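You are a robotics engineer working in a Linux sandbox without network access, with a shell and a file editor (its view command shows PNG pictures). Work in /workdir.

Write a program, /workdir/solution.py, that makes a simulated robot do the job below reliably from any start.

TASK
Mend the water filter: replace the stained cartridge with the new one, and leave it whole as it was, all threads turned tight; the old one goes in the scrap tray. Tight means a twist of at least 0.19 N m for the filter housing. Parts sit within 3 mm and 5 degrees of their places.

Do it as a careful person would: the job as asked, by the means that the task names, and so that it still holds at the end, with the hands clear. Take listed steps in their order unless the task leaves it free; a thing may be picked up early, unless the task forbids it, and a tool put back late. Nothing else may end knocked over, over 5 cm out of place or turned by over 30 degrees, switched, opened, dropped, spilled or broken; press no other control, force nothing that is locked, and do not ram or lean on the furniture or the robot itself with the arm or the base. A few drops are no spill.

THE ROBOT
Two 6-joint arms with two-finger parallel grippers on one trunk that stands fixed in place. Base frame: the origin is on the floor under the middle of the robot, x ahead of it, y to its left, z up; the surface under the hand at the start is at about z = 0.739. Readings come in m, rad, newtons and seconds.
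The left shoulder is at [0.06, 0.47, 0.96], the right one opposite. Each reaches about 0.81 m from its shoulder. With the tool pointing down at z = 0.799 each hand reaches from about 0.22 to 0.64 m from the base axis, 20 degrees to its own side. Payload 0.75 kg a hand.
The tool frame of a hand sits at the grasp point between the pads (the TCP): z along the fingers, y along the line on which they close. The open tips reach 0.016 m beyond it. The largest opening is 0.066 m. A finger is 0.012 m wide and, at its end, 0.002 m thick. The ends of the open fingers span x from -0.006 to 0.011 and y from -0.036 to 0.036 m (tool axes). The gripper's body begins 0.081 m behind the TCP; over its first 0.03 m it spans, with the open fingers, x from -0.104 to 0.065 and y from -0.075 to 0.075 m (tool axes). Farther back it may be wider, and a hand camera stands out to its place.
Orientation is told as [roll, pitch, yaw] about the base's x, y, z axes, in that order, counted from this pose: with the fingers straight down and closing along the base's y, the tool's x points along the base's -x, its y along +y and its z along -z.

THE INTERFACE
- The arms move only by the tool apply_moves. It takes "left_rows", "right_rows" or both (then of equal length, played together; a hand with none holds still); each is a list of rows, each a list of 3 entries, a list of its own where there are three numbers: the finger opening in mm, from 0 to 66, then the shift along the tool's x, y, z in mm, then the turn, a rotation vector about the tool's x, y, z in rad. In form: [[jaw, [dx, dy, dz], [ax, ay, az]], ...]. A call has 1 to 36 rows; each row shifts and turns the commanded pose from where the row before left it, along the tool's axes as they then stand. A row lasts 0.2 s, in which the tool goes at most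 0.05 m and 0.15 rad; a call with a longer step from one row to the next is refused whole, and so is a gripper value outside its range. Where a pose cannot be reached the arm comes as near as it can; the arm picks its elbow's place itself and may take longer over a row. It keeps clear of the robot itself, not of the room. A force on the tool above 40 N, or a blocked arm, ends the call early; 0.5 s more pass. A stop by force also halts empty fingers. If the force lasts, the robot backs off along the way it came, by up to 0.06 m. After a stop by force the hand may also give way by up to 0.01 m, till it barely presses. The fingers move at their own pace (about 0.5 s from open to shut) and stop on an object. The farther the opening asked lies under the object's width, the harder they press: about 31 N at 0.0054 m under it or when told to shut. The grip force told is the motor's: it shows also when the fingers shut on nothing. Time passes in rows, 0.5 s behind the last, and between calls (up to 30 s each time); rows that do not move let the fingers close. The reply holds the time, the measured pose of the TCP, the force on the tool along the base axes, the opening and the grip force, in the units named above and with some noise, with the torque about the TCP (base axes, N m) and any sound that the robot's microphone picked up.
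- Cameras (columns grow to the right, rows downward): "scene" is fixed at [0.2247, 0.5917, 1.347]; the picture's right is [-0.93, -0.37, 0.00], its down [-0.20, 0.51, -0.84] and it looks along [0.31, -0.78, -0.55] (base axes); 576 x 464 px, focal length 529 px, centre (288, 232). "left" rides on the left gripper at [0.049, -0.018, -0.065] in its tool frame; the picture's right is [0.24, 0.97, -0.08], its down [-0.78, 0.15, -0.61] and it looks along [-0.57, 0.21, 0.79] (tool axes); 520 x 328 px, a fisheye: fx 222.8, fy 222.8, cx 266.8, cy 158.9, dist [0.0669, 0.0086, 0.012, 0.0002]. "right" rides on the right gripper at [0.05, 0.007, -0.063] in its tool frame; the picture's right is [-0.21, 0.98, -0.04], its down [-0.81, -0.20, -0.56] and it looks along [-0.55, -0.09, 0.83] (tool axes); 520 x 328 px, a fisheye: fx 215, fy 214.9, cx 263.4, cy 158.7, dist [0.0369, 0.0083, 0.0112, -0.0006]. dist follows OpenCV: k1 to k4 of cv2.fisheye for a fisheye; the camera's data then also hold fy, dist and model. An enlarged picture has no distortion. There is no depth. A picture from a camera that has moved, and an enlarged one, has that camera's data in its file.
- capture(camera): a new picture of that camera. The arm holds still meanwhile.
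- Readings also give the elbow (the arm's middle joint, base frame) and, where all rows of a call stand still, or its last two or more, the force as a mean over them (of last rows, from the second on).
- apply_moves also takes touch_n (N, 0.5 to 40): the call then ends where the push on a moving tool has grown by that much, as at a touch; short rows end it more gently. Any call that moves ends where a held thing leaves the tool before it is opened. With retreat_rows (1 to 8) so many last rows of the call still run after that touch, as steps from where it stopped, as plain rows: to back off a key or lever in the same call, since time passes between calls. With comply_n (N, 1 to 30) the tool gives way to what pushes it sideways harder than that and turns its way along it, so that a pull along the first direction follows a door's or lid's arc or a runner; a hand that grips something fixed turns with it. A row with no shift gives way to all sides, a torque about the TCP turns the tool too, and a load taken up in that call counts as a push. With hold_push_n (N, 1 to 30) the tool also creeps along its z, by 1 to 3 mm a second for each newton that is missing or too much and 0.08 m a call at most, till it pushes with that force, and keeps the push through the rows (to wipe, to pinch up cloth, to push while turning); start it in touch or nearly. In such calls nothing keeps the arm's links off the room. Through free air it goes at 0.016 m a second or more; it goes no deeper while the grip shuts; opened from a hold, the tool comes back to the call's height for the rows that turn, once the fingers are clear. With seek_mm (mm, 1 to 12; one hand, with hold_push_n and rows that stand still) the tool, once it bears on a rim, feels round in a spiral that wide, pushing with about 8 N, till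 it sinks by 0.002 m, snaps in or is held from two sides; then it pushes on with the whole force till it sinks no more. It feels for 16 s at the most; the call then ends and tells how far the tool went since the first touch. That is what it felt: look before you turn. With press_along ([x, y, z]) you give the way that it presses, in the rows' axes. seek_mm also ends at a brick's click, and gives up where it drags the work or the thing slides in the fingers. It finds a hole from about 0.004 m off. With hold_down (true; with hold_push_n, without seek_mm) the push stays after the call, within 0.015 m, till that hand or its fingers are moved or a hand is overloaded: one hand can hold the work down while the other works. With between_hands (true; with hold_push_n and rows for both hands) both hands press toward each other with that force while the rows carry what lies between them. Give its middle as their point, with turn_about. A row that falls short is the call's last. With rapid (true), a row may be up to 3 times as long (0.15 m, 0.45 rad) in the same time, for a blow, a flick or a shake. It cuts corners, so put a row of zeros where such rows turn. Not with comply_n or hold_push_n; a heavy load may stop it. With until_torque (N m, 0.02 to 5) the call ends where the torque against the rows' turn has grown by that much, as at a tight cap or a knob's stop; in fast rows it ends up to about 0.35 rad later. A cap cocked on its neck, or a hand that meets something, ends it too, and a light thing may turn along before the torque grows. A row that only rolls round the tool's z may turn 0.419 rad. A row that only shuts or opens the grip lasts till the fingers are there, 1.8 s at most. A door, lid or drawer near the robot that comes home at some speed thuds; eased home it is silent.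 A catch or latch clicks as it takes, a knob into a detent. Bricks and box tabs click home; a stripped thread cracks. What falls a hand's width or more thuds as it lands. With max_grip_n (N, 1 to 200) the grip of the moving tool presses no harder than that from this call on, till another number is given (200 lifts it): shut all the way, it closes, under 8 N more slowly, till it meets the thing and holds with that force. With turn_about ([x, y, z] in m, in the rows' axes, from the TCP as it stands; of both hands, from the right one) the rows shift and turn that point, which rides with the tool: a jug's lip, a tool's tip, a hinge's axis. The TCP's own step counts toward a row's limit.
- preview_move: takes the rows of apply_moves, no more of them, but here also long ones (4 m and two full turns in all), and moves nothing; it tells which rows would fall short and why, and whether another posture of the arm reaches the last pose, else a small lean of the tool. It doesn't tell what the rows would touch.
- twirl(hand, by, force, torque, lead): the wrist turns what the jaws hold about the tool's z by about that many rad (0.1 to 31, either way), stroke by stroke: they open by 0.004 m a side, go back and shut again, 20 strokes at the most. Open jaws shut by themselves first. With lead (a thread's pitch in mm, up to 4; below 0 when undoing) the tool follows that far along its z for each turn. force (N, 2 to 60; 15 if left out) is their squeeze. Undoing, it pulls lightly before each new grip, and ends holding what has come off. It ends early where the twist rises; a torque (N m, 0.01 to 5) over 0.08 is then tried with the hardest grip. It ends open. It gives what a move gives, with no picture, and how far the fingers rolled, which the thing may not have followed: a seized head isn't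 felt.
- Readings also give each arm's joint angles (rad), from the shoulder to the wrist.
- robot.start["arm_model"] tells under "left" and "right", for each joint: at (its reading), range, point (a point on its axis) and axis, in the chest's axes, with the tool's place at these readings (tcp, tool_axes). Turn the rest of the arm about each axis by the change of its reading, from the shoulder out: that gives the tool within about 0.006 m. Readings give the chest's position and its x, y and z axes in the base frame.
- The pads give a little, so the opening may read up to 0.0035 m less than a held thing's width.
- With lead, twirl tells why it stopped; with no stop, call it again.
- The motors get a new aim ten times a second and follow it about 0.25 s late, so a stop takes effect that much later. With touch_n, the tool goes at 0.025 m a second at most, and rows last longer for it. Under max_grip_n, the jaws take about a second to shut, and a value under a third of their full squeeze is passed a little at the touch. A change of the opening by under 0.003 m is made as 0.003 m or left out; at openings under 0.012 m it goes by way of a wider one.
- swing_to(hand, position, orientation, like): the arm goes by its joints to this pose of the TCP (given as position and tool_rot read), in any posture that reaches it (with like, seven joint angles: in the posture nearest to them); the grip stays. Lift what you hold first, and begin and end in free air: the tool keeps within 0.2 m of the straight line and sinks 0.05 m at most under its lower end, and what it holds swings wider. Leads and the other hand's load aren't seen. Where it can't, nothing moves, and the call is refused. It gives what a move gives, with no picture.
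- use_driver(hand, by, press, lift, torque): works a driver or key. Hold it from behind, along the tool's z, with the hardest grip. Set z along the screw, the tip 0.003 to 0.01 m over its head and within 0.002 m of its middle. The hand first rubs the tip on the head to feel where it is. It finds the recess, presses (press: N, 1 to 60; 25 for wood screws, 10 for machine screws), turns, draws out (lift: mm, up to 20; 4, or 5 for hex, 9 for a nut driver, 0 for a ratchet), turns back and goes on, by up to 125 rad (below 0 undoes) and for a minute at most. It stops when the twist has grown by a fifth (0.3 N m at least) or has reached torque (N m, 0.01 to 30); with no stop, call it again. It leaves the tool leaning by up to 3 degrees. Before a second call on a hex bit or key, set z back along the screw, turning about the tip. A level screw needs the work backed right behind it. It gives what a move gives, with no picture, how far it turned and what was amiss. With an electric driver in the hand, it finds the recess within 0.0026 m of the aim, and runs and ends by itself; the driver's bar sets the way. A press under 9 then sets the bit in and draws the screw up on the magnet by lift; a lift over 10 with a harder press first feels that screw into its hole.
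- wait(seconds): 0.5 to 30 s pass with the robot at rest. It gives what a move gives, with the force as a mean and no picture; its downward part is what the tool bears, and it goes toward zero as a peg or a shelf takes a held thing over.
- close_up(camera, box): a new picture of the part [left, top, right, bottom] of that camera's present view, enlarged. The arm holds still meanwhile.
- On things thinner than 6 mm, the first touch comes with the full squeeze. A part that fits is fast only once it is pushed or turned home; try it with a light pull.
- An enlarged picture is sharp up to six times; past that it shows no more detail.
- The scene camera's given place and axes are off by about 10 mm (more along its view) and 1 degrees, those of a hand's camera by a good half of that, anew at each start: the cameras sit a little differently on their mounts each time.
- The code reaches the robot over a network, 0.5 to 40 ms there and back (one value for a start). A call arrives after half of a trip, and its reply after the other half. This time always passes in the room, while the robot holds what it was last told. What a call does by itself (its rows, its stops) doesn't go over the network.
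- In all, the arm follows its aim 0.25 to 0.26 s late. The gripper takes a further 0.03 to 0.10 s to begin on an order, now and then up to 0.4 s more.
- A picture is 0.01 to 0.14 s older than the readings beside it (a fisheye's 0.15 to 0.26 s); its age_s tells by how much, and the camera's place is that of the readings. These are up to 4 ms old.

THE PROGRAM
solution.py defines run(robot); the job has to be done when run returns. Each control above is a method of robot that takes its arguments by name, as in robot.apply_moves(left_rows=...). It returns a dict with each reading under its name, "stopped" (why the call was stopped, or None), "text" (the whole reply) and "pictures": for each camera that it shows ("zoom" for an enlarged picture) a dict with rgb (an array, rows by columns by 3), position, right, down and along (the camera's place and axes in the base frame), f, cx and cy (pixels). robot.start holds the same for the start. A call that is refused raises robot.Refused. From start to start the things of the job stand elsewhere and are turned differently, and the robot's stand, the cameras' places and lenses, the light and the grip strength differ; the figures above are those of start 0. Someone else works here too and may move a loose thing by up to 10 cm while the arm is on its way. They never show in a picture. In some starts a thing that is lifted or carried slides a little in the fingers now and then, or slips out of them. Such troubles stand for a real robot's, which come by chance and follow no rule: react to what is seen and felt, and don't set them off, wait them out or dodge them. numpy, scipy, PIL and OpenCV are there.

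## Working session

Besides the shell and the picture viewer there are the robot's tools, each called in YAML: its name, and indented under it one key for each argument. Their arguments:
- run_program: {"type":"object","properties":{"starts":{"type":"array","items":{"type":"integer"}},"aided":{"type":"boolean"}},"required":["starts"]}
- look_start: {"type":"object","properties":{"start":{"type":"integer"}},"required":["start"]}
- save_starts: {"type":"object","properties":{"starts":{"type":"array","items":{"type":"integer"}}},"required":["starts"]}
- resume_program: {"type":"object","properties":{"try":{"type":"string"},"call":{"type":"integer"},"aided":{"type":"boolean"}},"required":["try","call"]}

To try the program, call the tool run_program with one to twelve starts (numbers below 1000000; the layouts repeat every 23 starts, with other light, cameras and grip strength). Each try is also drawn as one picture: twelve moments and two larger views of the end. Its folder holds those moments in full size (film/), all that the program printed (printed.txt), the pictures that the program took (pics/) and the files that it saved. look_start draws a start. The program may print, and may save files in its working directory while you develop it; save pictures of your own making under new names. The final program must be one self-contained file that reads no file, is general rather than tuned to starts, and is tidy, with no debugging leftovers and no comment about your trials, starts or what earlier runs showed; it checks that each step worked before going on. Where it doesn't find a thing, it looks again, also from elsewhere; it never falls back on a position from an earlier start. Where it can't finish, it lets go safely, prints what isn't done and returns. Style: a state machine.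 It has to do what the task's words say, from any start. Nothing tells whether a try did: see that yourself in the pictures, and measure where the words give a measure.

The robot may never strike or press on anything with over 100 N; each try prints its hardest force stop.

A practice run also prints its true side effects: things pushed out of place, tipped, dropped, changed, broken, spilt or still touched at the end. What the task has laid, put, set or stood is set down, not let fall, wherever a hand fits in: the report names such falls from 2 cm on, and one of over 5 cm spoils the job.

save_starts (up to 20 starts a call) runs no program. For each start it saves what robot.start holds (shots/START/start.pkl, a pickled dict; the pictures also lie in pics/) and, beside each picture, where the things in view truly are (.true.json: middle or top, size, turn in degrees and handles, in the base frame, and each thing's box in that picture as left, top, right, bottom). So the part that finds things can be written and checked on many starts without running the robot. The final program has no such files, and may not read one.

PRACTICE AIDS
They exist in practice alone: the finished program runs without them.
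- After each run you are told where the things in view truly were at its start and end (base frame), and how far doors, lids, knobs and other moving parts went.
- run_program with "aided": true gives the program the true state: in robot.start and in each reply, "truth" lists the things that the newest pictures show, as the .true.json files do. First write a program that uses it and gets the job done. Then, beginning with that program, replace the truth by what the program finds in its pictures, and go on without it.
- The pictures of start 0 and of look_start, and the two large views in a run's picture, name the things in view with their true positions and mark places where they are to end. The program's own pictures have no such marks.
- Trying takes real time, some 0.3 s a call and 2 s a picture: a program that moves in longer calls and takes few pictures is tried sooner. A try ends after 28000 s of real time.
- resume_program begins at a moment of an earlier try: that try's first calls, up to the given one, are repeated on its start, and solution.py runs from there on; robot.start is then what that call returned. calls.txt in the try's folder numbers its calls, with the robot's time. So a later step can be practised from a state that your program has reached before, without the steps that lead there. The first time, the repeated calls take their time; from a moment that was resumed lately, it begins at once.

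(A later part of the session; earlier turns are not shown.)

```bash
cd /workdir && cat src/f_cell.py src/g_hands.py
```

```text
# --------------------------------------------------------------- the bench

TABLE_AREA = (150, 720, -520, 380)
ON_FILTER, STANDING, FALLEN, IN_HAND, IN_TRAY, LOST = (
    "on the filter", "standing on the table", "fallen over", "in the hand", "in the tray", "not found")
HAND_BOXES = np.array([[(-8, -36, -5), (12, 36, 16)], [(-20, -55, -45), (20, 55, -5)],
                       [(-30, -75, -81), (30, 75, -45)], [(30, -30, -81), (65, 30, -52)],
                       [(-45, -75, -220), (65, 75, -81)], [(-104, -35, -150), (-45, 35, -81)]], float)


class Part:
    """A round part. `grip` is counted from its foot; `seat`, and `entry` where it first meets its mate, from the table."""

    def __init__(self, name, top, foot, flank, grip, seat, entry, squeeze):
        self.name, self.top, self.foot, self.flank = name, top, foot, flank
        self.grip, self.seat, self.entry, self.squeeze = grip, seat, entry, squeeze
        self.radius, _, self.height = top[-1].corners.max(0)
        self.body = lathe((self.radius, 0), (self.radius, self.height))
        self.place = ON_FILTER
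        self.pose = self.in_hand = self.spot = None


class Bench:
    """What is known of the things on the bench, and how the hands keep clear of them."""

    def __init__(self, robot):
        self.link = Link(robot)
        self.right, self.left = Arm(self.link, "right"), Arm(self.link, "left")
        self.old = Part("stained cartridge", CARTRIDGE_TOP, CARTRIDGE_FOOT, STAINED_PLEATS, 97, DECK, SPIGOT_TOP, 25)
        self.new = Part("new cartridge", CARTRIDGE_TOP, CARTRIDGE_FOOT, STAINED_PLEATS, 97, DECK, SPIGOT_TOP, 25)
        self.cap = Part("centring cap", CAP_TOP, [], [], 19, 131.8, 139.8, 22)
        self.housing = Part("housing", HOUSING_TOP, HOUSING_LEDGE, [], 120, DECK + 0.3, 145.0, 200)
        self.new.place = LOST
        self.parts = [self.old, self.new, self.cap, self.housing]
        self.holds = {self.right: None, self.left: None}
        self.size, self.floor = 1.03, 739.0
        self.base = self.tray = self.tray_shape = None
        self.ground, self.room = np.zeros((0, 3)), np.zeros(0)

    def scaled(self, frame):
        return frame @ sized(self.size)

    def level(self, height):
        """The filter's own frame, this high up its axis."""
        return self.base @ pose(UP * height * self.size)

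    def offset(self, part):
        """Where the part's foot lies from its seat, in the filter's axes."""
        return carry(inv(self.level(part.seat)), part.pose[:3, 3])

    def filter_shape(self):
        fitted = [part for part in self.parts if part.place == ON_FILTER]
        if not fitted:
            return [screen((26, DECK), (26, NECK_TOP))] + BLOCK
        return lifted(fitted[-1].top, fitted[-1].seat) + [screen((29, DECK))] + BLOCK

    def obstacles(self, but=None):
        """Balls (x, y, z, radius) that fill the things on the table."""
        tower = corners_of(self.filter_shape())[:, 2].max()
        balls = [(self.base, (x, y, 16), 17) for x in np.linspace(-112, 39, 9) for y in np.linspace(-41, 41, 5)]
        balls += [(self.base, (0, 0, z), 32) for z in np.linspace(25, tower - 20, 7)]
        balls += [(self.base, point, 9) for point in TAP_LINE]
        for part in self.parts:
            if part.place in (STANDING, FALLEN) and part is not but:
                balls += [(part.pose, (0, 0, z), part.radius + 2) for z in np.linspace(10, part.height - 10, 7)]
        balls = [(*carry(self.scaled(frame), point), radius * self.size) for frame, point, radius in balls]
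        return np.array(balls)

    def surroundings(self):
        """Balls over what is not bare table behind the filter, taken to rise steeply from its edge."""
        behind = (self.room < -5) & (self.ground[:, 0] > self.base[0, 3] + 70)
        ground, depth = self.ground[behind][::3], -self.room[behind][::3]
        return np.c_[ground + np.outer(np.minimum(1.4 * depth, 250), UP), np.zeros(len(ground))]

    def clearance(self, hand, balls):
        """The least gap between the open hand and the balls, or (but for the fingers) the table."""
        local = carry(inv(hand), balls[:, :3])[:, None]
        beyond = np.maximum(HAND_BOXES[:, 0] - local, local - HAND_BOXES[:, 1])
        gaps = norm(np.maximum(beyond, 0), axis=2) + np.minimum(beyond.max(2), 0) - balls[:, 3:]
        lowest = (HAND_BOXES[2:] * hand[2, :3]).min(1).sum(1).min() + hand[2, 3]
        return min(gaps.min(), lowest - self.floor)

    def travel(self, arm, goal):
        """Takes the hand to the goal, over whatever stands in the way."""
        here, part, balls = arm.pose(), self.holds[arm], self.obstacles()
        load = np.r_[[UP * TIP], carry(self.scaled(part.in_hand), part.body) if part else np.zeros((0, 3))]
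        hang = max(-(load @ frame[2, :3]).min() for frame in (here, goal))
        path = np.linspace(here[:2, 3], goal[:2, 3], 20)
        gaps = norm(path[:, None] - balls[:, :2], axis=2).min(0) - balls[:, 3]
        tops = balls[:, 2] + balls[:, 3]
        tilted = max(here[2, 2], goal[2, 2]) > -0.94
        height = max(np.max(tops[gaps < (170 if tilted else 70)] + 15, initial=self.floor + 50) + hang,
                     np.max(tops[gaps < 135] - 35, initial=self.floor))
        over = [arm.leaning(raised(frame, height - frame[2, 3])) for frame in (here, goal) if frame[2, 3] < height]
        direct = norm(path[-1] - path[0]) < 25 and norm(rotvec(goal[:3, :3] @ here[:3, :3].T)) < 0.3
        arm.move(*([] if direct else over), goal)


class Lookout(Bench):
    """The looks that keep the knowledge of the bench up to date."""

    def look(self, arm, box=NEAR_BOX):
        """A picture; what the hand holds is measured in it."""
        view, part = arm.look(box), self.holds[arm]
        if part:
            self.check_grip(arm)
            if part.in_hand[2, 2] < -0.9:
                self.see_held(view, part)
            part.pose = arm.pose() @ part.in_hand
            view.covers.append(view.pixels(carry(self.scaled(part.pose), part.body)))
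        return view

    def gripping(self, arm):
        return abs(arm.opening() - 2 * self.holds[arm].radius * self.size) < 5 and arm.jaw == 0

    def check_grip(self, arm):
        if not self.gripping(arm):
            raise Trouble(f"the {self.holds[arm].name} is not in the {arm.side} hand")

    def see_held(self, view, part):
        frame = self.scaled(self.right.pose() @ part.in_hand)
        fit = view.refine(part.top + part.foot, frame, reaches=NEAR)
        if not fit.good():
            dbg('held first', fit.shares, fit.counts) #D
            tops = [view.refine(part.top, view.slide(part.top, frame @ pose(-UP * slid), 8.0), tilt=8 * DEG)
                    for slid in (0, 6, 12)]
            fit = max(tops, key=lambda fit: fit.shares[-1])
            if part.foot:
                fit = best_of([fit_ends(view, part.top, part.foot, fit.pose, 5 * DEG)], 0.5) or fit
        dbg_fit(view, 'held ' + part.name, part.top + part.foot, fit) #D
        if not fit.good(0.5):
            raise Trouble(f"the {part.name} is not seen in the hand")
        dbg('   slid', (inv(self.right.pose()) @ rigid(fit.pose))[:3, 3] - part.in_hand[:3, 3]) if norm((inv(self.right.pose()) @ rigid(fit.pose))[:3, 3] - part.in_hand[:3, 3]) > 3.5 else 0 #D
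        part.in_hand = inv(self.right.pose()) @ rigid(fit.pose)

    def see_filter(self, view, shape=None):
        """Finds the filter near where it was. Tells whether it is there."""
        shape, frame = shape or self.filter_shape(), self.scaled(self.base)
        fits = [view.refine(shape, start, reaches=reaches, tilt=2 * DEG)
                for start in (frame, view.slide(shape, frame, 25.0)) for reaches in (FAR, NEAR)]
        fit = best_of([fit for fit in fits if angle_between(fit.pose[:3, 2], UP) < 6 * DEG], count=15)
        dbg_fit(view, 'filter', shape, fit) #D
        if fit:
            self.base = rigid(fit.pose)
        return fit is not None

    def see_top(self, view, part, frame, reach=15.0):
        """Finds the part's top near where `frame` puts it. Tells whether it is there."""
        start = view.slide(part.top, self.scaled(frame), reach)
        fit = view.refine(part.top, start, reaches=NEAR, tilt=0.2 * DEG)
        distance = norm(carry(fit.pose, UP * part.height) - view.camera[:3, 3])
        found = fit.good() and abs(fit.pose[2, 3] - frame[2, 3]) < 6 + 0.07 * distance
        dbg_fit(view, 'top ' + part.name + str(found), part.top, fit) #D
        if found:
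            part.pose = rigid(fit.pose)
        return found

    def see_fitted(self, view, part):
        """Finds the filter and, on its own, the part that is uppermost on it."""
        tower = screen((30, DECK), (part.radius + 2, part.seat + part.height + 8))
        return self.see_filter(view, [tower] + BLOCK) and self.see_top(view, part, self.level(part.seat + 2), 10.0)

    def see_standing(self, view, part):
        """Finds the part upright on the table, where it was or anywhere else in the picture."""
        if part.place == STANDING and self.see_top(view, part, pose((*part.pose[:2, 3], self.floor))):
            return True
        taken = [self.base] + [other.pose for other in self.parts if other.place == STANDING and other is not part]
        height, eye = part.height * self.size, view.camera[:3, 3]
        for top in view.discs(part.top[-1].colour, part.radius * self.size, self.floor + height, TABLE_AREA):
            foot = eye + (top - eye) * (self.floor + height - eye[2]) / (top[2] - eye[2]) - UP * height
            if all(norm(foot - frame[:3, 3]) > 38 for frame in taken) and self.see_top(view, part, pose(foot), 5.0):
                return True
        return False

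    def see_tray(self, view):
        """Finds the tray again, where it was or shoved aside."""
        fit = (best_of([view.refine(self.tray_shape, view.slide(self.tray_shape, self.tray, 30.0))], count=20)
               or find_moved(view, self.tray_shape, self.tray))
        dbg_fit(view, 'tray', self.tray_shape, fit) #D
        if fit:
            eye, rim = view.camera[:3, 3], carry(fit.pose, UP * TRAY_RIM)
            rim = eye + (rim - eye) * (self.floor + TRAY_RIM - eye[2]) / (rim[2] - eye[2])
            self.tray = pose(rim - UP * TRAY_RIM, rot(UP * bearing(fit.pose[:3, 0])))
        return fit is not None

    def viewpoints(self, arm, around):
        """Yields wide pictures from more and more places over and around a point."""
        for dx, dy in ((0, 0), (-90, 0), (0, -130), (0, 130), (90, -70), (90, 70), (-90, -150), (-90, 150)):
            y = min(around[1] + dy, 60) if arm is self.right else max(around[1] + dy, 0)
            self.travel(arm, arm.facing(np.array([np.clip(around[0] + dx, 280, 560), y, self.floor]), 310.0))
            yield self.look(arm, WIDE_BOX)

    def search_filter(self):
        for view in self.viewpoints(self.right, self.base[:3, 3]):
            shape = self.filter_shape()
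            fit = find_moved(view, shape, self.scaled(self.base)) or find_moved(view, BLOCK, self.scaled(self.base))
            dbg_fit(view, 'search filter', BLOCK, fit) #D
            if fit:
                self.base = rigid(fit.pose)
                return
        raise Trouble("the filter is not found")

    def search_tray(self):
        for view in self.viewpoints(self.left, self.base[:3, 3] + (80, 280, 0)):
            found = find_tray(view, self.floor, TABLE_AREA)
            if found:
                self.travel(self.left, self.left.facing(found[0][:3, 3], 310.0))
                found = find_tray(self.look(self.left, WIDE_BOX), self.floor, around(found[0], 190))
            if found and found[3]:
                self.tray, self.tray_shape = found[0], tray_shape(*found[1:3])
                dbg('tray', self.tray[:3, 3], bearing(self.tray[:3, 0]) / DEG, found[1:]) #D
                return
        raise Trouble("the tray is not found")

    def search_part(self, part):
        """Looks for a part on the filter, upright on the table and fallen over."""
        arm = self.right
        last = (self.base if part.pose is None else part.pose)[:3, 3]
        mates = [self.old, self.new] if part in (self.old, self.new) else [part]
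        if norm(last[:2] - self.base[:2, 3]) < 60 and all(mate.place != ON_FILTER for mate in mates):
            self.search_filter()
            self.travel(arm, arm.leaning(arm.upright(self.level(part.seat + part.height + 65)[:3, 3])))
            if self.see_fitted(self.look(arm), part):
                return ON_FILTER
        for view in self.viewpoints(arm, last):
            dbg_fit(view, 'search', None, None) #D
            if self.see_standing(view, part):
                return STANDING
        return LOST

    def map_table(self):
        """Looks over the table beside the filter: what stands there and where it is bare."""
        self.travel(self.right, self.right.facing(self.base[:3, 3] + (-20, -140, 0), 320.0))
        view = self.look(self.right, WIDE_BOX)
        self.ground, self.room = free_table(view, raised(self.base, self.floor - self.base[2, 3]), self.size, TABLE_AREA)
        for part in self.parts:
            if part.place in (STANDING, LOST) and self.see_standing(view, part):
                part.place = STANDING

    def choose_spot(self, part):
        """Picks a free place for the housing or the cap; the housing leaves one for the cap."""
        self.map_table()
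        reach = norm(self.ground[:, :2] - self.right.shoulder[:2], axis=1)
        usable = (self.room > 36) & (reach > 240) & (reach < 540)
        if not usable.any():
            raise Trouble("no free place is seen on the table")
        spots, room, balls = self.ground[usable], self.room[usable] - 45, self.obstacles(but=part)
        tall = balls[balls[:, 2] > self.floor + 60]
        gap = (norm(spots[:, None, :2] - tall[:, :2], axis=2) - tall[:, 3]).min(1)
        score = np.minimum(room, gap - 115)
        if part is self.housing:
            left_for_cap = np.minimum(score, norm(spots[:, None] - spots, axis=2) - 145).max(1)
            score = np.minimum(np.minimum(room, gap - 75), left_for_cap) + 0.05 * room
        part.spot = spots[score.argmax()]
        dbg('spot', part.name, part.spot, score.max()) #D


# ---------------------------------------------------------------- handling

REST = {"left": pose((320, 260, 1070), pointing(-0.5, 0.2)), "right": pose((320, -250, 1070), pointing(0.5, 0.1))}


class Handling(Lookout):
    """Taking, setting down and fitting the parts."""

    def rest(self, arm):
        if norm(arm.pose()[:3, 3] - REST[arm.side][:3, 3]) > 40:
            self.travel(arm, REST[arm.side])

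    def grip_pose(self, part, roll):
        """Where the right hand holds an upright part from above."""
        hand = self.right.upright(carry(self.scaled(part.pose), UP * part.grip), roll)
        axes = swing(UP, part.pose[:3, 2]) @ hand[:3, :3]
        return self.right.leaning(pose(hand[:3, 3] - axes[:, 0], axes))

    def holding_pose(self, part, frame, roll=0.0):
        """Where the right hand is when the part that it holds stands at `frame`."""
        hand = self.right.upright(frame[:3, 3], roll)
        held = hand @ part.in_hand
        return pose(frame[:3, 3], swing(held[:3, 2], frame[:3, 2])) @ pose(-held[:3, 3]) @ hand

    def sight(self, part):
        """Finds the part under the right hand; if it is not there, it counts as lost."""
        view = self.look(self.right)
        if not (self.see_fitted(view, part) if part.place == ON_FILTER else self.see_standing(view, part)):
            part.place = LOST
            raise Trouble(f"the {part.name} is not seen where it was")

    def hover(self, part, roll=0.0):
        """Looks at an upright part from close above."""
        if part.place == ON_FILTER:
            part.pose = self.level(part.seat + 4)
        top = carry(self.scaled(part.pose), UP * part.height)
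        self.travel(self.right, self.right.leaning(self.right.upright(top + UP * 45, self.right.joints()[5].clip(-2.9, 2.9))))
        if abs(self.right.joints()[5] - roll) > 0.2:
            self.right.roll_to(roll)
        self.sight(part)

    def grasp(self, part, roll=0.0):
        """Centres the right hand over an upright part by eye, comes down and shuts on it."""
        arm = self.right
        clear = TIP + (part.height - part.grip) * self.size + 8
        self.hover(part, roll)
        for slack in np.arange(10) * 0.2 + (0.7 if part is self.housing else 1.0):
            above = self.grip_pose(part, roll) @ pose(-UP * clear)
            miss = inv(above) @ arm.pose()
            dbg('  grasp miss', miss[:3, 3], rotvec(miss[:3, :3]) / DEG) #D
            if norm(miss[:3, 3] * (0.7, 1, 0.2)) < slack and norm(miss[:2, 2]) < slack * DEG:
                break
            if norm(miss[:2, 3]) > 25:
                self.hover(part, roll)
            else:
                arm.settle(above)
                self.sight(part)
        else:
            raise Trouble(f"the hand could not be centred over the {part.name}")
        arm.move(pose(above[:3, 2] * (clear - miss[2, 3])) @ arm.pose(), pace=4.0)
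        self.shut(arm, part)

    def shut(self, arm, part):
        arm.set_jaw(0, max_grip_n=part.squeeze)
        self.holds[arm], part.in_hand = part, inv(arm.pose()) @ part.pose
        self.check_grip(arm)

    def let_go(self, arm, place, opening=OPEN):
        """Opens the hand and draws it back off the part."""
        part, self.holds[arm] = self.holds[arm], None
        part.pose, part.place = arm.pose() @ part.in_hand, place
        arm.set_jaw(opening)
        arm.move(arm.leaning(arm.pose() @ pose(-UP * 50)), pace=6.0)

    def draw_up(self, part, rise):
        """Draws the held part up along the filter's axis."""
        arm, hand, pivot = self.right, self.right.pose(), self.level(part.entry)[:3, 3]
        arm.move(*[arm.leaning(pose(self.base[:3, 2] * height) @ hand, pivot)
                   for height in np.linspace(0, rise, int(rise / 10) + 2)[1:]], pace=5.0)

    def lift_off(self, part):
        part.place, part.pose = IN_HAND, self.right.pose() @ part.in_hand
        self.draw_up(part, (part.entry - part.seat + 12) * self.size + 14 - self.offset(part)[2])

    def pick_up(self, part):
        """Takes an upright part, and sees how it sits in the hand."""
        if self.holds[self.right] is not part:
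            self.grasp(part)
        if part.place == ON_FILTER:
            self.lift_off(part)
        elif part.place == STANDING:
            part.place = IN_HAND
            self.right.move(self.right.leaning(raised(self.right.pose(), 25)), pace=6.0)
        self.look(self.right)

    def touch_down(self, arm, goal):
        """Lowers what the hand holds, from just over the goal, until it is borne."""
        arm.move(raised(goal, 14), pace=6.0)
        if not arm.press([raised(goal, height) for height in np.arange(11, -28, -2.5)]):
            raise Trouble(f"the {self.holds[arm].name} met nothing to stand on")

    def set_down(self, part, spot, roll=0.0):
        arm = self.right
        self.travel(arm, raised(self.holding_pose(part, pose(spot), roll), 35))
        self.look(arm)
        self.touch_down(arm, self.holding_pose(part, pose(spot), roll))
        self.let_go(arm, STANDING)

    def over_filter(self, part, height):
        """The hand's pose that has the held part's foot at this height on the filter's axis."""
        return self.right.leaning(self.holding_pose(part, self.level(height)),
                                  self.level(max(height, part.entry))[:3, 3])

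    def watch_filter(self):
        """Sees the held part and the filter in one picture."""
        view = self.look(self.right)
        return self.see_filter(view) or self.see_filter(view, BLOCK)

    def line_up(self, part, height, settle=True):
        """Brings the held part's foot onto the filter's axis by eye."""
        for slack in 0.8 + 0.2 * np.arange(8):
            if not self.watch_filter():
                raise Trouble("the filter is not seen under the hand")
            goal = self.over_filter(part, height)
            miss = inv(goal @ part.in_hand) @ part.pose
            dbg('  line up', miss[:3, 3], rotvec(miss[:3, :3]) / DEG, 'in hand', part.in_hand[:3, 3]) #D
            if norm(miss[:3, 3] * (1, 1, 0.25)) < slack and norm(miss[:2, 2]) < 1.5 * DEG:
                return
            if settle:
                self.right.settle(goal)
            else:
                self.right.move(goal, pace=1.0)

    def lower(self, part, heights, force=5.0):
        """Lowers the held part along the filter's axis. Tells at what height its foot ends."""
        self.right.press([self.over_filter(part, height) for height in heights], force)
        self.watch_filter()
        dbg('lowered', self.offset(part), round(angle_between(part.pose[:3, 2], self.base[:3, 2]) / DEG, 1)) #D
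        return part.seat + self.offset(part)[2] / self.size

    def insert(self, part, depth):
        """Sets the held part onto the filter until its foot is down at `depth`."""
        arm = self.right
        self.travel(arm, self.over_filter(part, part.entry + 35))
        if not self.watch_filter():
            self.search_filter()
            self.travel(arm, self.over_filter(part, part.entry + 35))
        for _ in range(4):
            self.line_up(part, part.entry + 5)
            height = self.lower(part, np.arange(part.entry - 2, depth - 16, -3.0))
            if depth + 2.5 < height < part.entry - 4:
                height = self.lower(part, np.arange(height - 2, depth - 10, -2.0), 10.0)
            if height < depth + 2.5:
                return
            self.lift_off(part)
        raise Trouble(f"the {part.name} does not go onto the filter")
```

```bash
cd /workdir && cat src/h_job.py devrun.py build.sh summ.py off.py rep.py devsol.py ov.py
```

```text
# ----------------------------------------------------------------- the job

ROLL_END = 2.85
THREAD_PITCH = 3.0
TIGHT_TWIST, AIMED_TWIST = 0.19, 0.36
SURVEY_POSES = [pose((330, -170, 1080), pointing(0, 0.3)), pose((340, -200, 1070), pointing(0.7, 0.15)),
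                pose((380, -60, 1070), pointing(0.5, 0.3)), pose((380, -300, 1070), pointing(0.2, 0.1))]
CLOSE_VIEWS = [((-40, -30, 110), 0.4, 0.2), ((-50, 0, 65), -0.2, 0.2), ((0, -40, 65), 0.9, 0.1), ((0, 0, 50), 0.5, 0.0)]
MOST_TROUBLES = 14


class Job(Handling):
    """The state machine. Each state is a method that returns the next state."""

    def __init__(self, robot):
        super().__init__(robot)
        self.surveyed = self.loosened = self.tight = False
        self.seated = set()
        self.troubles = 0

    def run(self):
        state = self.decide
        while state:
            dbg('\n==', state.__name__, self.link.readings['t']) if state != self.decide else 0 #D
            try:
                state = state()
            except Trouble as trouble:
                print(f"{state.__name__}: {trouble}")
                dbg('Trouble', trouble) #D
                self.troubles += 1
                state = self.recover if self.troubles <= MOST_TROUBLES else self.give_up
            dbg_truth() #D

    def decide(self):
        """Chooses the next step from where the parts are."""
        old, new, cap, housing = self.parts
        if not self.surveyed:
            return self.survey
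        if self.tray is None:
            return self.survey_tray
        if any(part.place == LOST for part in self.parts):
            return self.search
        if old.place != IN_TRAY:
            if housing.place == ON_FILTER:
                return self.take_housing if self.loosened else self.unscrew
            if housing.place == IN_HAND or cap.place == IN_HAND:
                return self.park
            if cap.place == ON_FILTER:
                return self.take_cap
            return self.scrap_old if self.holds[self.left] else self.hand_over
        for part, state in ((new, self.fit_new), (cap, self.fit_cap)):
            if part.place != ON_FILTER or part not in self.seated:
                return state
        if housing.place != ON_FILTER:
            return self.fit_housing
        return self.finish if self.tight else self.screw_on

    def survey(self):
        """Finds the filter and, from several sides of it, its size and the right arm's errors."""
        arm, shape = self.right, self.filter_shape()
        self.left.move(REST["left"])
        for goal in SURVEY_POSES:
            arm.move(goal)
            if arm.mount is not None or arm.find_camera():
                view = arm.look(WIDE_BOX)
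                fit = find_filter(view, shape, self.size, self.floor, TABLE_AREA)
                dbg_fit(view, 'survey', shape, fit) #D
                if fit:
                    break
        else:
            raise Trouble("the filter is not found")
        sightings = [(arm.joints(), rigid(inv(fit.pose) @ view.camera))]
        self.base = pose((*fit.pose[:2, 3], self.floor), rot(UP * bearing(fit.pose[:3, 0])))
        for shift, yaw, lean in CLOSE_VIEWS:
            arm.move(arm.leaning(pose(self.level(163)[:3, 3] + shift, pointing(yaw, lean))))
            view = arm.look()
            fit = find_filter(view, shape, self.size, self.base[2, 3], around(self.base, 140))
            dbg_fit(view, 'survey', shape, fit) #D
            if fit:
                sightings.append((arm.joints(), rigid(inv(fit.pose) @ view.camera)))
                self.base, self.size, arm.slack = calibrate(arm, sightings, self.base, self.size)
        if len(sightings) < 4:
            raise Trouble("the filter is not seen from enough sides")
        self.floor, self.surveyed = self.base[2, 3], True
        dbg('base', self.base[:3, 3], self.size, arm.slack / DEG) #D
        self.map_table()
        return self.decide

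    def survey_tray(self):
        """Measures the left arm's errors against the filter, then finds the tray."""
        arm = self.left
        self.rest(self.right)
        for distance, lean in ((330, 0.6), (300, 0.45), (360, 0.7), (280, 0.6)):
            arm.move(arm.facing(self.level(60)[:3, 3], distance, lean))
            if arm.mount is not None or arm.find_camera():
                view = arm.look(WIDE_BOX)
                fit = find_filter(view, self.filter_shape(), self.size, self.floor, around(self.base, 160))
                dbg_fit(view, 'left', self.filter_shape(), fit) #D
                if fit:
                    arm.correct(self.base @ inv(rigid(fit.pose)) @ arm.pose())
                    dbg('left slack', arm.slack / DEG) #D
                    break
        if arm.mount is None:
            raise Trouble("the left camera does not see its fingers")
        self.search_tray()
        self.rest(arm)
        return self.decide

    def unscrew(self):
        """Turns the housing loose by two strokes of the wrist."""
        for _ in range(2):
            self.grasp(self.housing, ROLL_END)
            dbg('stroke', self.offset(self.housing), self.right.opening()) #D
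            self.right.roll_to(-ROLL_END, pace=0.2, sink=-THREAD_PITCH)
            self.let_go(self.right, ON_FILTER)
        self.loosened = True
        return self.decide

    def take_housing(self):
        """Gives the housing a last half turn, tries whether it is free, and lifts it off."""
        arm, housing = self.right, self.housing
        self.choose_spot(housing)
        self.grasp(housing, ROLL_END)
        arm.roll_to(0.0, pace=0.2)
        hand, housing.place = arm.pose(), IN_HAND
        self.watch_filter()
        before = self.offset(housing)[2]
        while arm.pose()[2, 3] < hand[2, 3] + 5:
            self.draw_up(housing, 7.0)
        self.watch_filter()
        dbg('tug', before, self.offset(housing)[2], arm.pose()[2, 3] - hand[2, 3]) #D
        if self.offset(housing)[2] < min(before + 2.5, 9.0):
            arm.press([raised(hand, height) for height in np.arange(3, -16, -2.5)])
            self.let_go(arm, ON_FILTER)
            self.loosened = False
            raise Trouble("the housing is still on its thread")
        self.lift_off(housing)
        return self.park

    def take_cap(self):
        self.choose_spot(self.cap)
        self.pick_up(self.cap)
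        return self.park

    def park(self):
        part = self.holds[self.right]
        self.look(self.right)
        self.set_down(part, part.spot)
        self.sight(part)
        return self.decide

    def hand_over(self):
        """Takes the stained cartridge and passes it to the left hand, which grips it across."""
        right, left, old = self.right, self.left, self.old
        self.pick_up(old)
        yaw, lean = 80 * DEG, 60 * DEG
        place = np.array([390, 40, self.floor + TAP_TOP * self.size + 95])
        right.move(right.leaning(raised(right.pose(), place[2] + 25 - right.pose()[2, 3])),
                   pose(place, pointing(yaw, lean)))
        self.look(right)
        for back in (70, 45, 0):
            axes = pointing(yaw, lean - np.pi / 2)
            axes = swing(axes[:, 0], old.pose[:3, 2]) @ axes
            left.move(pose(carry(self.scaled(old.pose), UP * 46), axes) @ pose(-UP * (back + 5)),
                      pace=25.0 if back == 70 else 5.0)
            if back:
                view = left.look()
                fit = view.refine(old.flank, view.slide(old.flank, self.scaled(old.pose), 35.0))
                dbg_fit(view, 'handover', old.flank, fit) #D
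                if not fit.good(0.5):
                    raise Trouble("the left hand does not see the stained cartridge")
                old.pose = rigid(fit.pose)
        in_right = old.in_hand
        try:
            self.shut(left, old)
        except Trouble:
            self.holds[left], old.in_hand = None, in_right
            raise
        self.let_go(right, IN_HAND)
        right.move(REST["right"])
        return self.scrap_old

    def laying_pose(self):
        """Where the left hand has the stained cartridge lying along the tray, clear of the tap."""
        arm, old, balls = self.left, self.old, self.obstacles()
        options = []
        for way, shift, lean in itertools.product((1, -1), (0, -15, 15), np.arange(-30, 31, 3) * DEG):
            along = way * self.tray[:3, 0]
            axes = pointing(bearing(-along * old.in_hand[0, 2]))
            axes = rot(along * lean) @ swing(axes @ old.in_hand[:3, 2], along) @ axes
            middle = carry(self.tray, (0, shift, TRAY_FLOOR + old.radius * self.size))
            goal = pose(middle - axes @ carry(self.scaled(old.in_hand), UP * old.height / 2), axes)
            if arm.stretch(raised(goal, 50)) < REACH:
                gap = min(self.clearance(raised(goal, height), balls) for height in (0, 60, 120))
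                turned = angle_between(axes[:, 0], arm.pose()[:3, 0])
                options.append((min(gap, 30) - 30 * abs(lean) - 0.2 * abs(shift) - 2 * turned, goal))
        for score, goal in sorted(options, key=lambda option: -option[0]):
            if arm.posture(goal, arm.joints()):
                dbg('lay', score, goal[:3, 2]) #D
                return goal
        raise Trouble("the tray is out of reach")

    def scrap_old(self):
        arm, old = self.left, self.old
        for shift in ((-110, 40, 230), (-150, 80, 260), (-60, 120, 260), (-180, 0, 260)):
            self.travel(arm, arm.leaning(pose(shift) @ self.laying_pose()))
            if self.see_tray(self.look(arm, WIDE_BOX)):
                break
        else:
            raise Trouble("the tray is not seen")
        goal = self.laying_pose()
        arm.move(arm.leaning(raised(goal, 200)), raised(goal, 50), pace=15.0)
        self.touch_down(arm, goal)
        self.let_go(arm, IN_TRAY, arm.opening() + 10)
        arm.move(arm.leaning(raised(arm.pose(), 100)))
        arm.set_jaw(OPEN)
        dbg_fit(arm.look(), 'laid', None, None) #D
        self.rest(arm)
        return self.decide

    def fit_new(self):
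        return self.fit(self.new)

    def fit_cap(self):
        return self.fit(self.cap)

    def fit(self, part):
        self.pick_up(part)
        self.insert(part, part.seat)
        self.let_go(self.right, ON_FILTER)
        self.sight(part)
        dbg('seated', self.offset(part)) #D
        if self.offset(part)[2] > 2.5:
            raise Trouble(f"the {part.name} is not down on its seat")
        self.seated.add(part)
        return self.decide

    def fit_housing(self):
        """Lowers the housing over the cartridge onto the neck, and starts its thread."""
        arm, housing = self.right, self.housing
        self.pick_up(housing)
        self.insert(housing, self.cap.seat)
        self.lower(housing, np.linspace(110, NECK_TOP + 5, 8))
        for _ in range(4):
            self.line_up(housing, NECK_TOP + 5, settle=False)
            if self.lower(housing, np.arange(NECK_TOP - 1, DECK - 10, -2.5), 4.0) < NECK_TOP - 3.5:
                break
            self.draw_up(housing, 10.0)
        else:
            raise Trouble("the housing does not go onto the neck")
        housing.place = ON_FILTER
        self.turn_in()
        return self.screw_on

    def turn_in(self):
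        """One stroke along the thread. Tells whether the twist rose."""
        arm = self.right
        angle = ROLL_END - arm.joints()[5]
        rose = arm.roll(angle, pace=0.15, sink=THREAD_PITCH * angle / (2 * np.pi), until_torque=0.12)
        dbg('screw', rose, arm.joints()[5], arm.read('force'), arm.read('torque')) #D
        self.let_go(arm, ON_FILTER)
        return rose

    def screw_on(self):
        for _ in range(5):
            self.grasp(self.housing, -ROLL_END)
            dbg('stroke', self.offset(self.housing), self.right.opening()) #D
            if self.turn_in():
                return self.tighten
        raise Trouble("the housing's thread does not take")

    def tighten(self):
        """Presses the filter onto the table and turns the housing until the twist is well over tight."""
        arm, housing = self.right, self.housing
        self.grasp(housing)
        hand, twists = arm.pose(), []
        arm.press([raised(hand, -depth) for depth in np.arange(1.5, 14, 1.5)], 7.0)
        while len(twists) < 3 or (np.mean(twists[-3:]) < AIMED_TWIST and len(twists) < 70):
            arm.roll(0.025)
            twists.append(arm.read("torque")[2])
        twist = np.convolve(twists, np.ones(3) / 3, "valid").max()
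        dbg('twists', np.array(twists), arm.read('force')) #D
        self.let_go(arm, ON_FILTER)
        self.sight(housing)
        dbg('seated', self.offset(housing), twist) #D
        if twist < TIGHT_TWIST + 0.1 or self.offset(housing)[2] > 2.5:
            raise Trouble(f"the housing is not home: {twist:.2f} N m, {self.offset(housing)[2]:.1f} mm high")
        print(f"The housing is tightened with {twist:.2f} N m.")
        self.tight = True
        return self.decide

    def search(self):
        part = next(part for part in self.parts if part.place == LOST)
        part.place = self.search_part(part)
        dbg('found', part.name, part.place) #D
        if part.place == LOST:
            return self.give_up
        return self.decide

    def recover(self):
        """After a trouble: notes what has left the hands, and draws empty hands back."""
        self.link.call("wait", seconds=1.0)
        for arm, part in self.holds.items():
            if part and not self.gripping(arm):
                self.holds[arm], part.place, part.pose = None, LOST, arm.pose() @ part.in_hand
                dbg('dropped', part.name, 'foot', part.pose[:3, 3] - self.base[:3, 3]) #D
            elif part and part.place != IN_HAND:
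                self.let_go(arm, part.place)
            if not self.holds[arm]:
                arm.set_jaw(OPEN)
                if arm.pose()[2, 3] < self.floor + 250:
                    arm.move(arm.leaning(arm.pose() @ pose(-UP * 50)), pace=8.0)
        return self.decide

    def finish(self):
        self.rest(self.right)
        print("The filter is mended and the stained cartridge is in the scrap tray.")

    def give_up(self):
        print("Not done:", [(part.name, part.place) for part in self.parts])


def run(robot):
    Job(robot).run()
import sys; sys.path.insert(0,'/workdir')
import numpy as np, cv2, os, traceback, pickle
import core
from core import *
np.set_printoptions(precision=2,suppress=True,linewidth=170)
class Rec:
    def __init__(s,robot,out):
        s.r=robot; s.log=[('start',{},robot.start)]; s.start=robot.start; s.Refused=robot.Refused; s.T={}; s.shown={}; s.n=-1; s.out=out
    def __getattr__(s,n):
        def f(**k):
            o=getattr(s.r,n)(**k); s.log.append((n,k,o))
            if o['pictures']: s.n+=1
            for t in o.get('truth',[]): s.T[t['name']]=t
            ex=[l for l in o['text'].split('\n') if l and not l.startswith(('left_','right_','chest','t:')) and 'joints allow' not in l]
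            if ex and not o['pictures']: s.out('  !! call',len(s.log)-1,o.get('t'),ex)
            return o
        return f
def go(robot,body=None):
    f=open('dbg.txt','w')
    def out(*a,**k): print(*a,**k,file=f,flush=True)
    rb=Rec(robot,out); os.makedirs('ov',exist_ok=True)
    def fit(view,tag,shape,ft):
        if not hasattr(view,'im'): view.im=(255*(view.rgb/255.)**.65).astype(np.uint8); view.k=0; view.n=rb.n
        if ft is not None:
            for pts,n in view.outline(shape,ft.pose):
                for a in view.pixels(carry(ft.pose,pts)): cv2.circle(view.im,tuple(np.round(a).astype(int)),1,(255,255,0),-1)
            tag+=f' {ft.shares} {ft.counts}'
        view.k+=1; cv2.putText(view.im,f'{view.n} {tag}',(4,18*view.k),0,.55,(255,255,0),1,cv2.LINE_AA)
        cv2.imwrite(f'ov/{view.n:03d}.jpg',view.im[...,::-1]); out('    pic',view.n,tag,'' if ft is not None else 'NONE')
    def truth(*names):
        for n,t in rb.T.items():
            if n in('filter housing','water filter','centring cap','new cartridge','stained cartridge','scrap tray'):
                l=(t['centre'],t['yaw'],t['tilt'],t['foot_top_z'])
                if n in names or (not names and rb.shown.get(n)!=l): out('   true',n,*l); rb.shown[n]=l
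    core.dbg,core.dbg_fit,core.dbg_truth=out,fit,truth
    core.dbg_img=lambda im: cv2.imwrite(f'ov/{rb.n:03d}_m.jpg',im.astype(np.uint8))
    try: (body or core.run)(rb)
    except Exception as e: out(traceback.format_exc()); truth(); print('FAILED',repr(e))
    finally: pickle.dump(rb.log,open('log.pkl','wb'))
#!/bin/bash
cd /workdir; cat src/[a-z]_*.py > core.py
cat >> core.py <<'F'


def dbg(*a, **k): pass
dbg_fit = dbg_truth = dbg_img = dbg
F
cat src/[a-z]_*.py | grep -v '#D$' > final.py
import sys,glob,re
for d in sorted(glob.glob(f'/workdir/runs/{sys.argv[1]}_*'),key=lambda d:int(d.split('start')[1])):
    L=open(d+'/dbg.txt').read().split('\n');st='';n=int(d.split('start')[1]);print('#',n,'layout',n%23)
    for i,l in enumerate(L):
        if l.startswith('=='): st=l.split()[1]
        if '!!' in l or re.match(r'\S*(Error|Trouble)',l) or (len(sys.argv)>2 and re.search(sys.argv[2],l)): print('  ',st,':',l.strip()[:230].replace('; the commanded pose is now the measured one',''))
    print('   last',st)
"""offline helpers: replay a logged picture into core.Arm"""
import pickle, numpy as np, cv2
from core import *
from geo import bright
from mont import mont
np.set_printoptions(precision=2,suppress=True,linewidth=170)
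class Fake:
    Refused=KeyError
    def __init__(s,run):
        s.log=pickle.load(open(f'/workdir/runs/{run}/log.pkl','rb'));s.start=s.log[0][2];s.pics=[];last=dict(s.start);s.T={}
        for i,(n,k,o) in enumerate(s.log):
            last.update(o)
            for t in o.get('truth',[]): s.T[t['name']]=t
            if i and o['pictures']: s.pics.append((i,k.get('camera'),dict(last),dict(s.T)))
    def at(s,k): s.k=k; return s.pics[k][3]
    def close_up(s,**k): return s.pics[s.k][2]
def draw(view,items,sc=1,covers=()):
    im=cv2.resize(bright(view.rgb),None,fx=sc,fy=sc,interpolation=cv2.INTER_CUBIC)
    for shape,frame in items:
        for pts,n in view.outline(shape,frame,covers):
            for a in (view.pixels(carry(frame,pts))+.5)*sc-.5: cv2.circle(im,tuple(np.round(a).astype(int)),0 if sc<1.5 else 1,(255,255,0),-1)
    return im

Fake.wait=lambda s,**k:s.pics[s.k][2]
def rep(f,*pairs):
    p=[x for x in __import__('glob').glob(f'/workdir/src/{f}_*.py')][0];s=open(p).read()
    for a,b in zip(pairs[::2],pairs[1::2]):
        assert s.count(a)==1,(s.count(a),a);s=s.replace(a,b)
    open(p,'w').write(s)
import sys; sys.path.insert(0,'/workdir')
import devrun
def run(robot): devrun.go(robot)
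import sys,glob
from mont import mont
run=sorted(glob.glob(f'/workdir/runs/*{sys.argv[1]}'))[-1]
fs=[f'{run}/ov/{int(a.rstrip("m")):03d}{"_m" if a.endswith("m") else ""}.jpg' for a in sys.argv[2:]]
mont(fs,'/tmp/a.png',min(len(fs),3) if len(fs)<7 else 4,1 if len(fs)<7 else .8,False)
```

```bash
cd /workdir && ./build.sh && cp devsol.py solution.py && python -c "import core"
```

```text
(no output)
```

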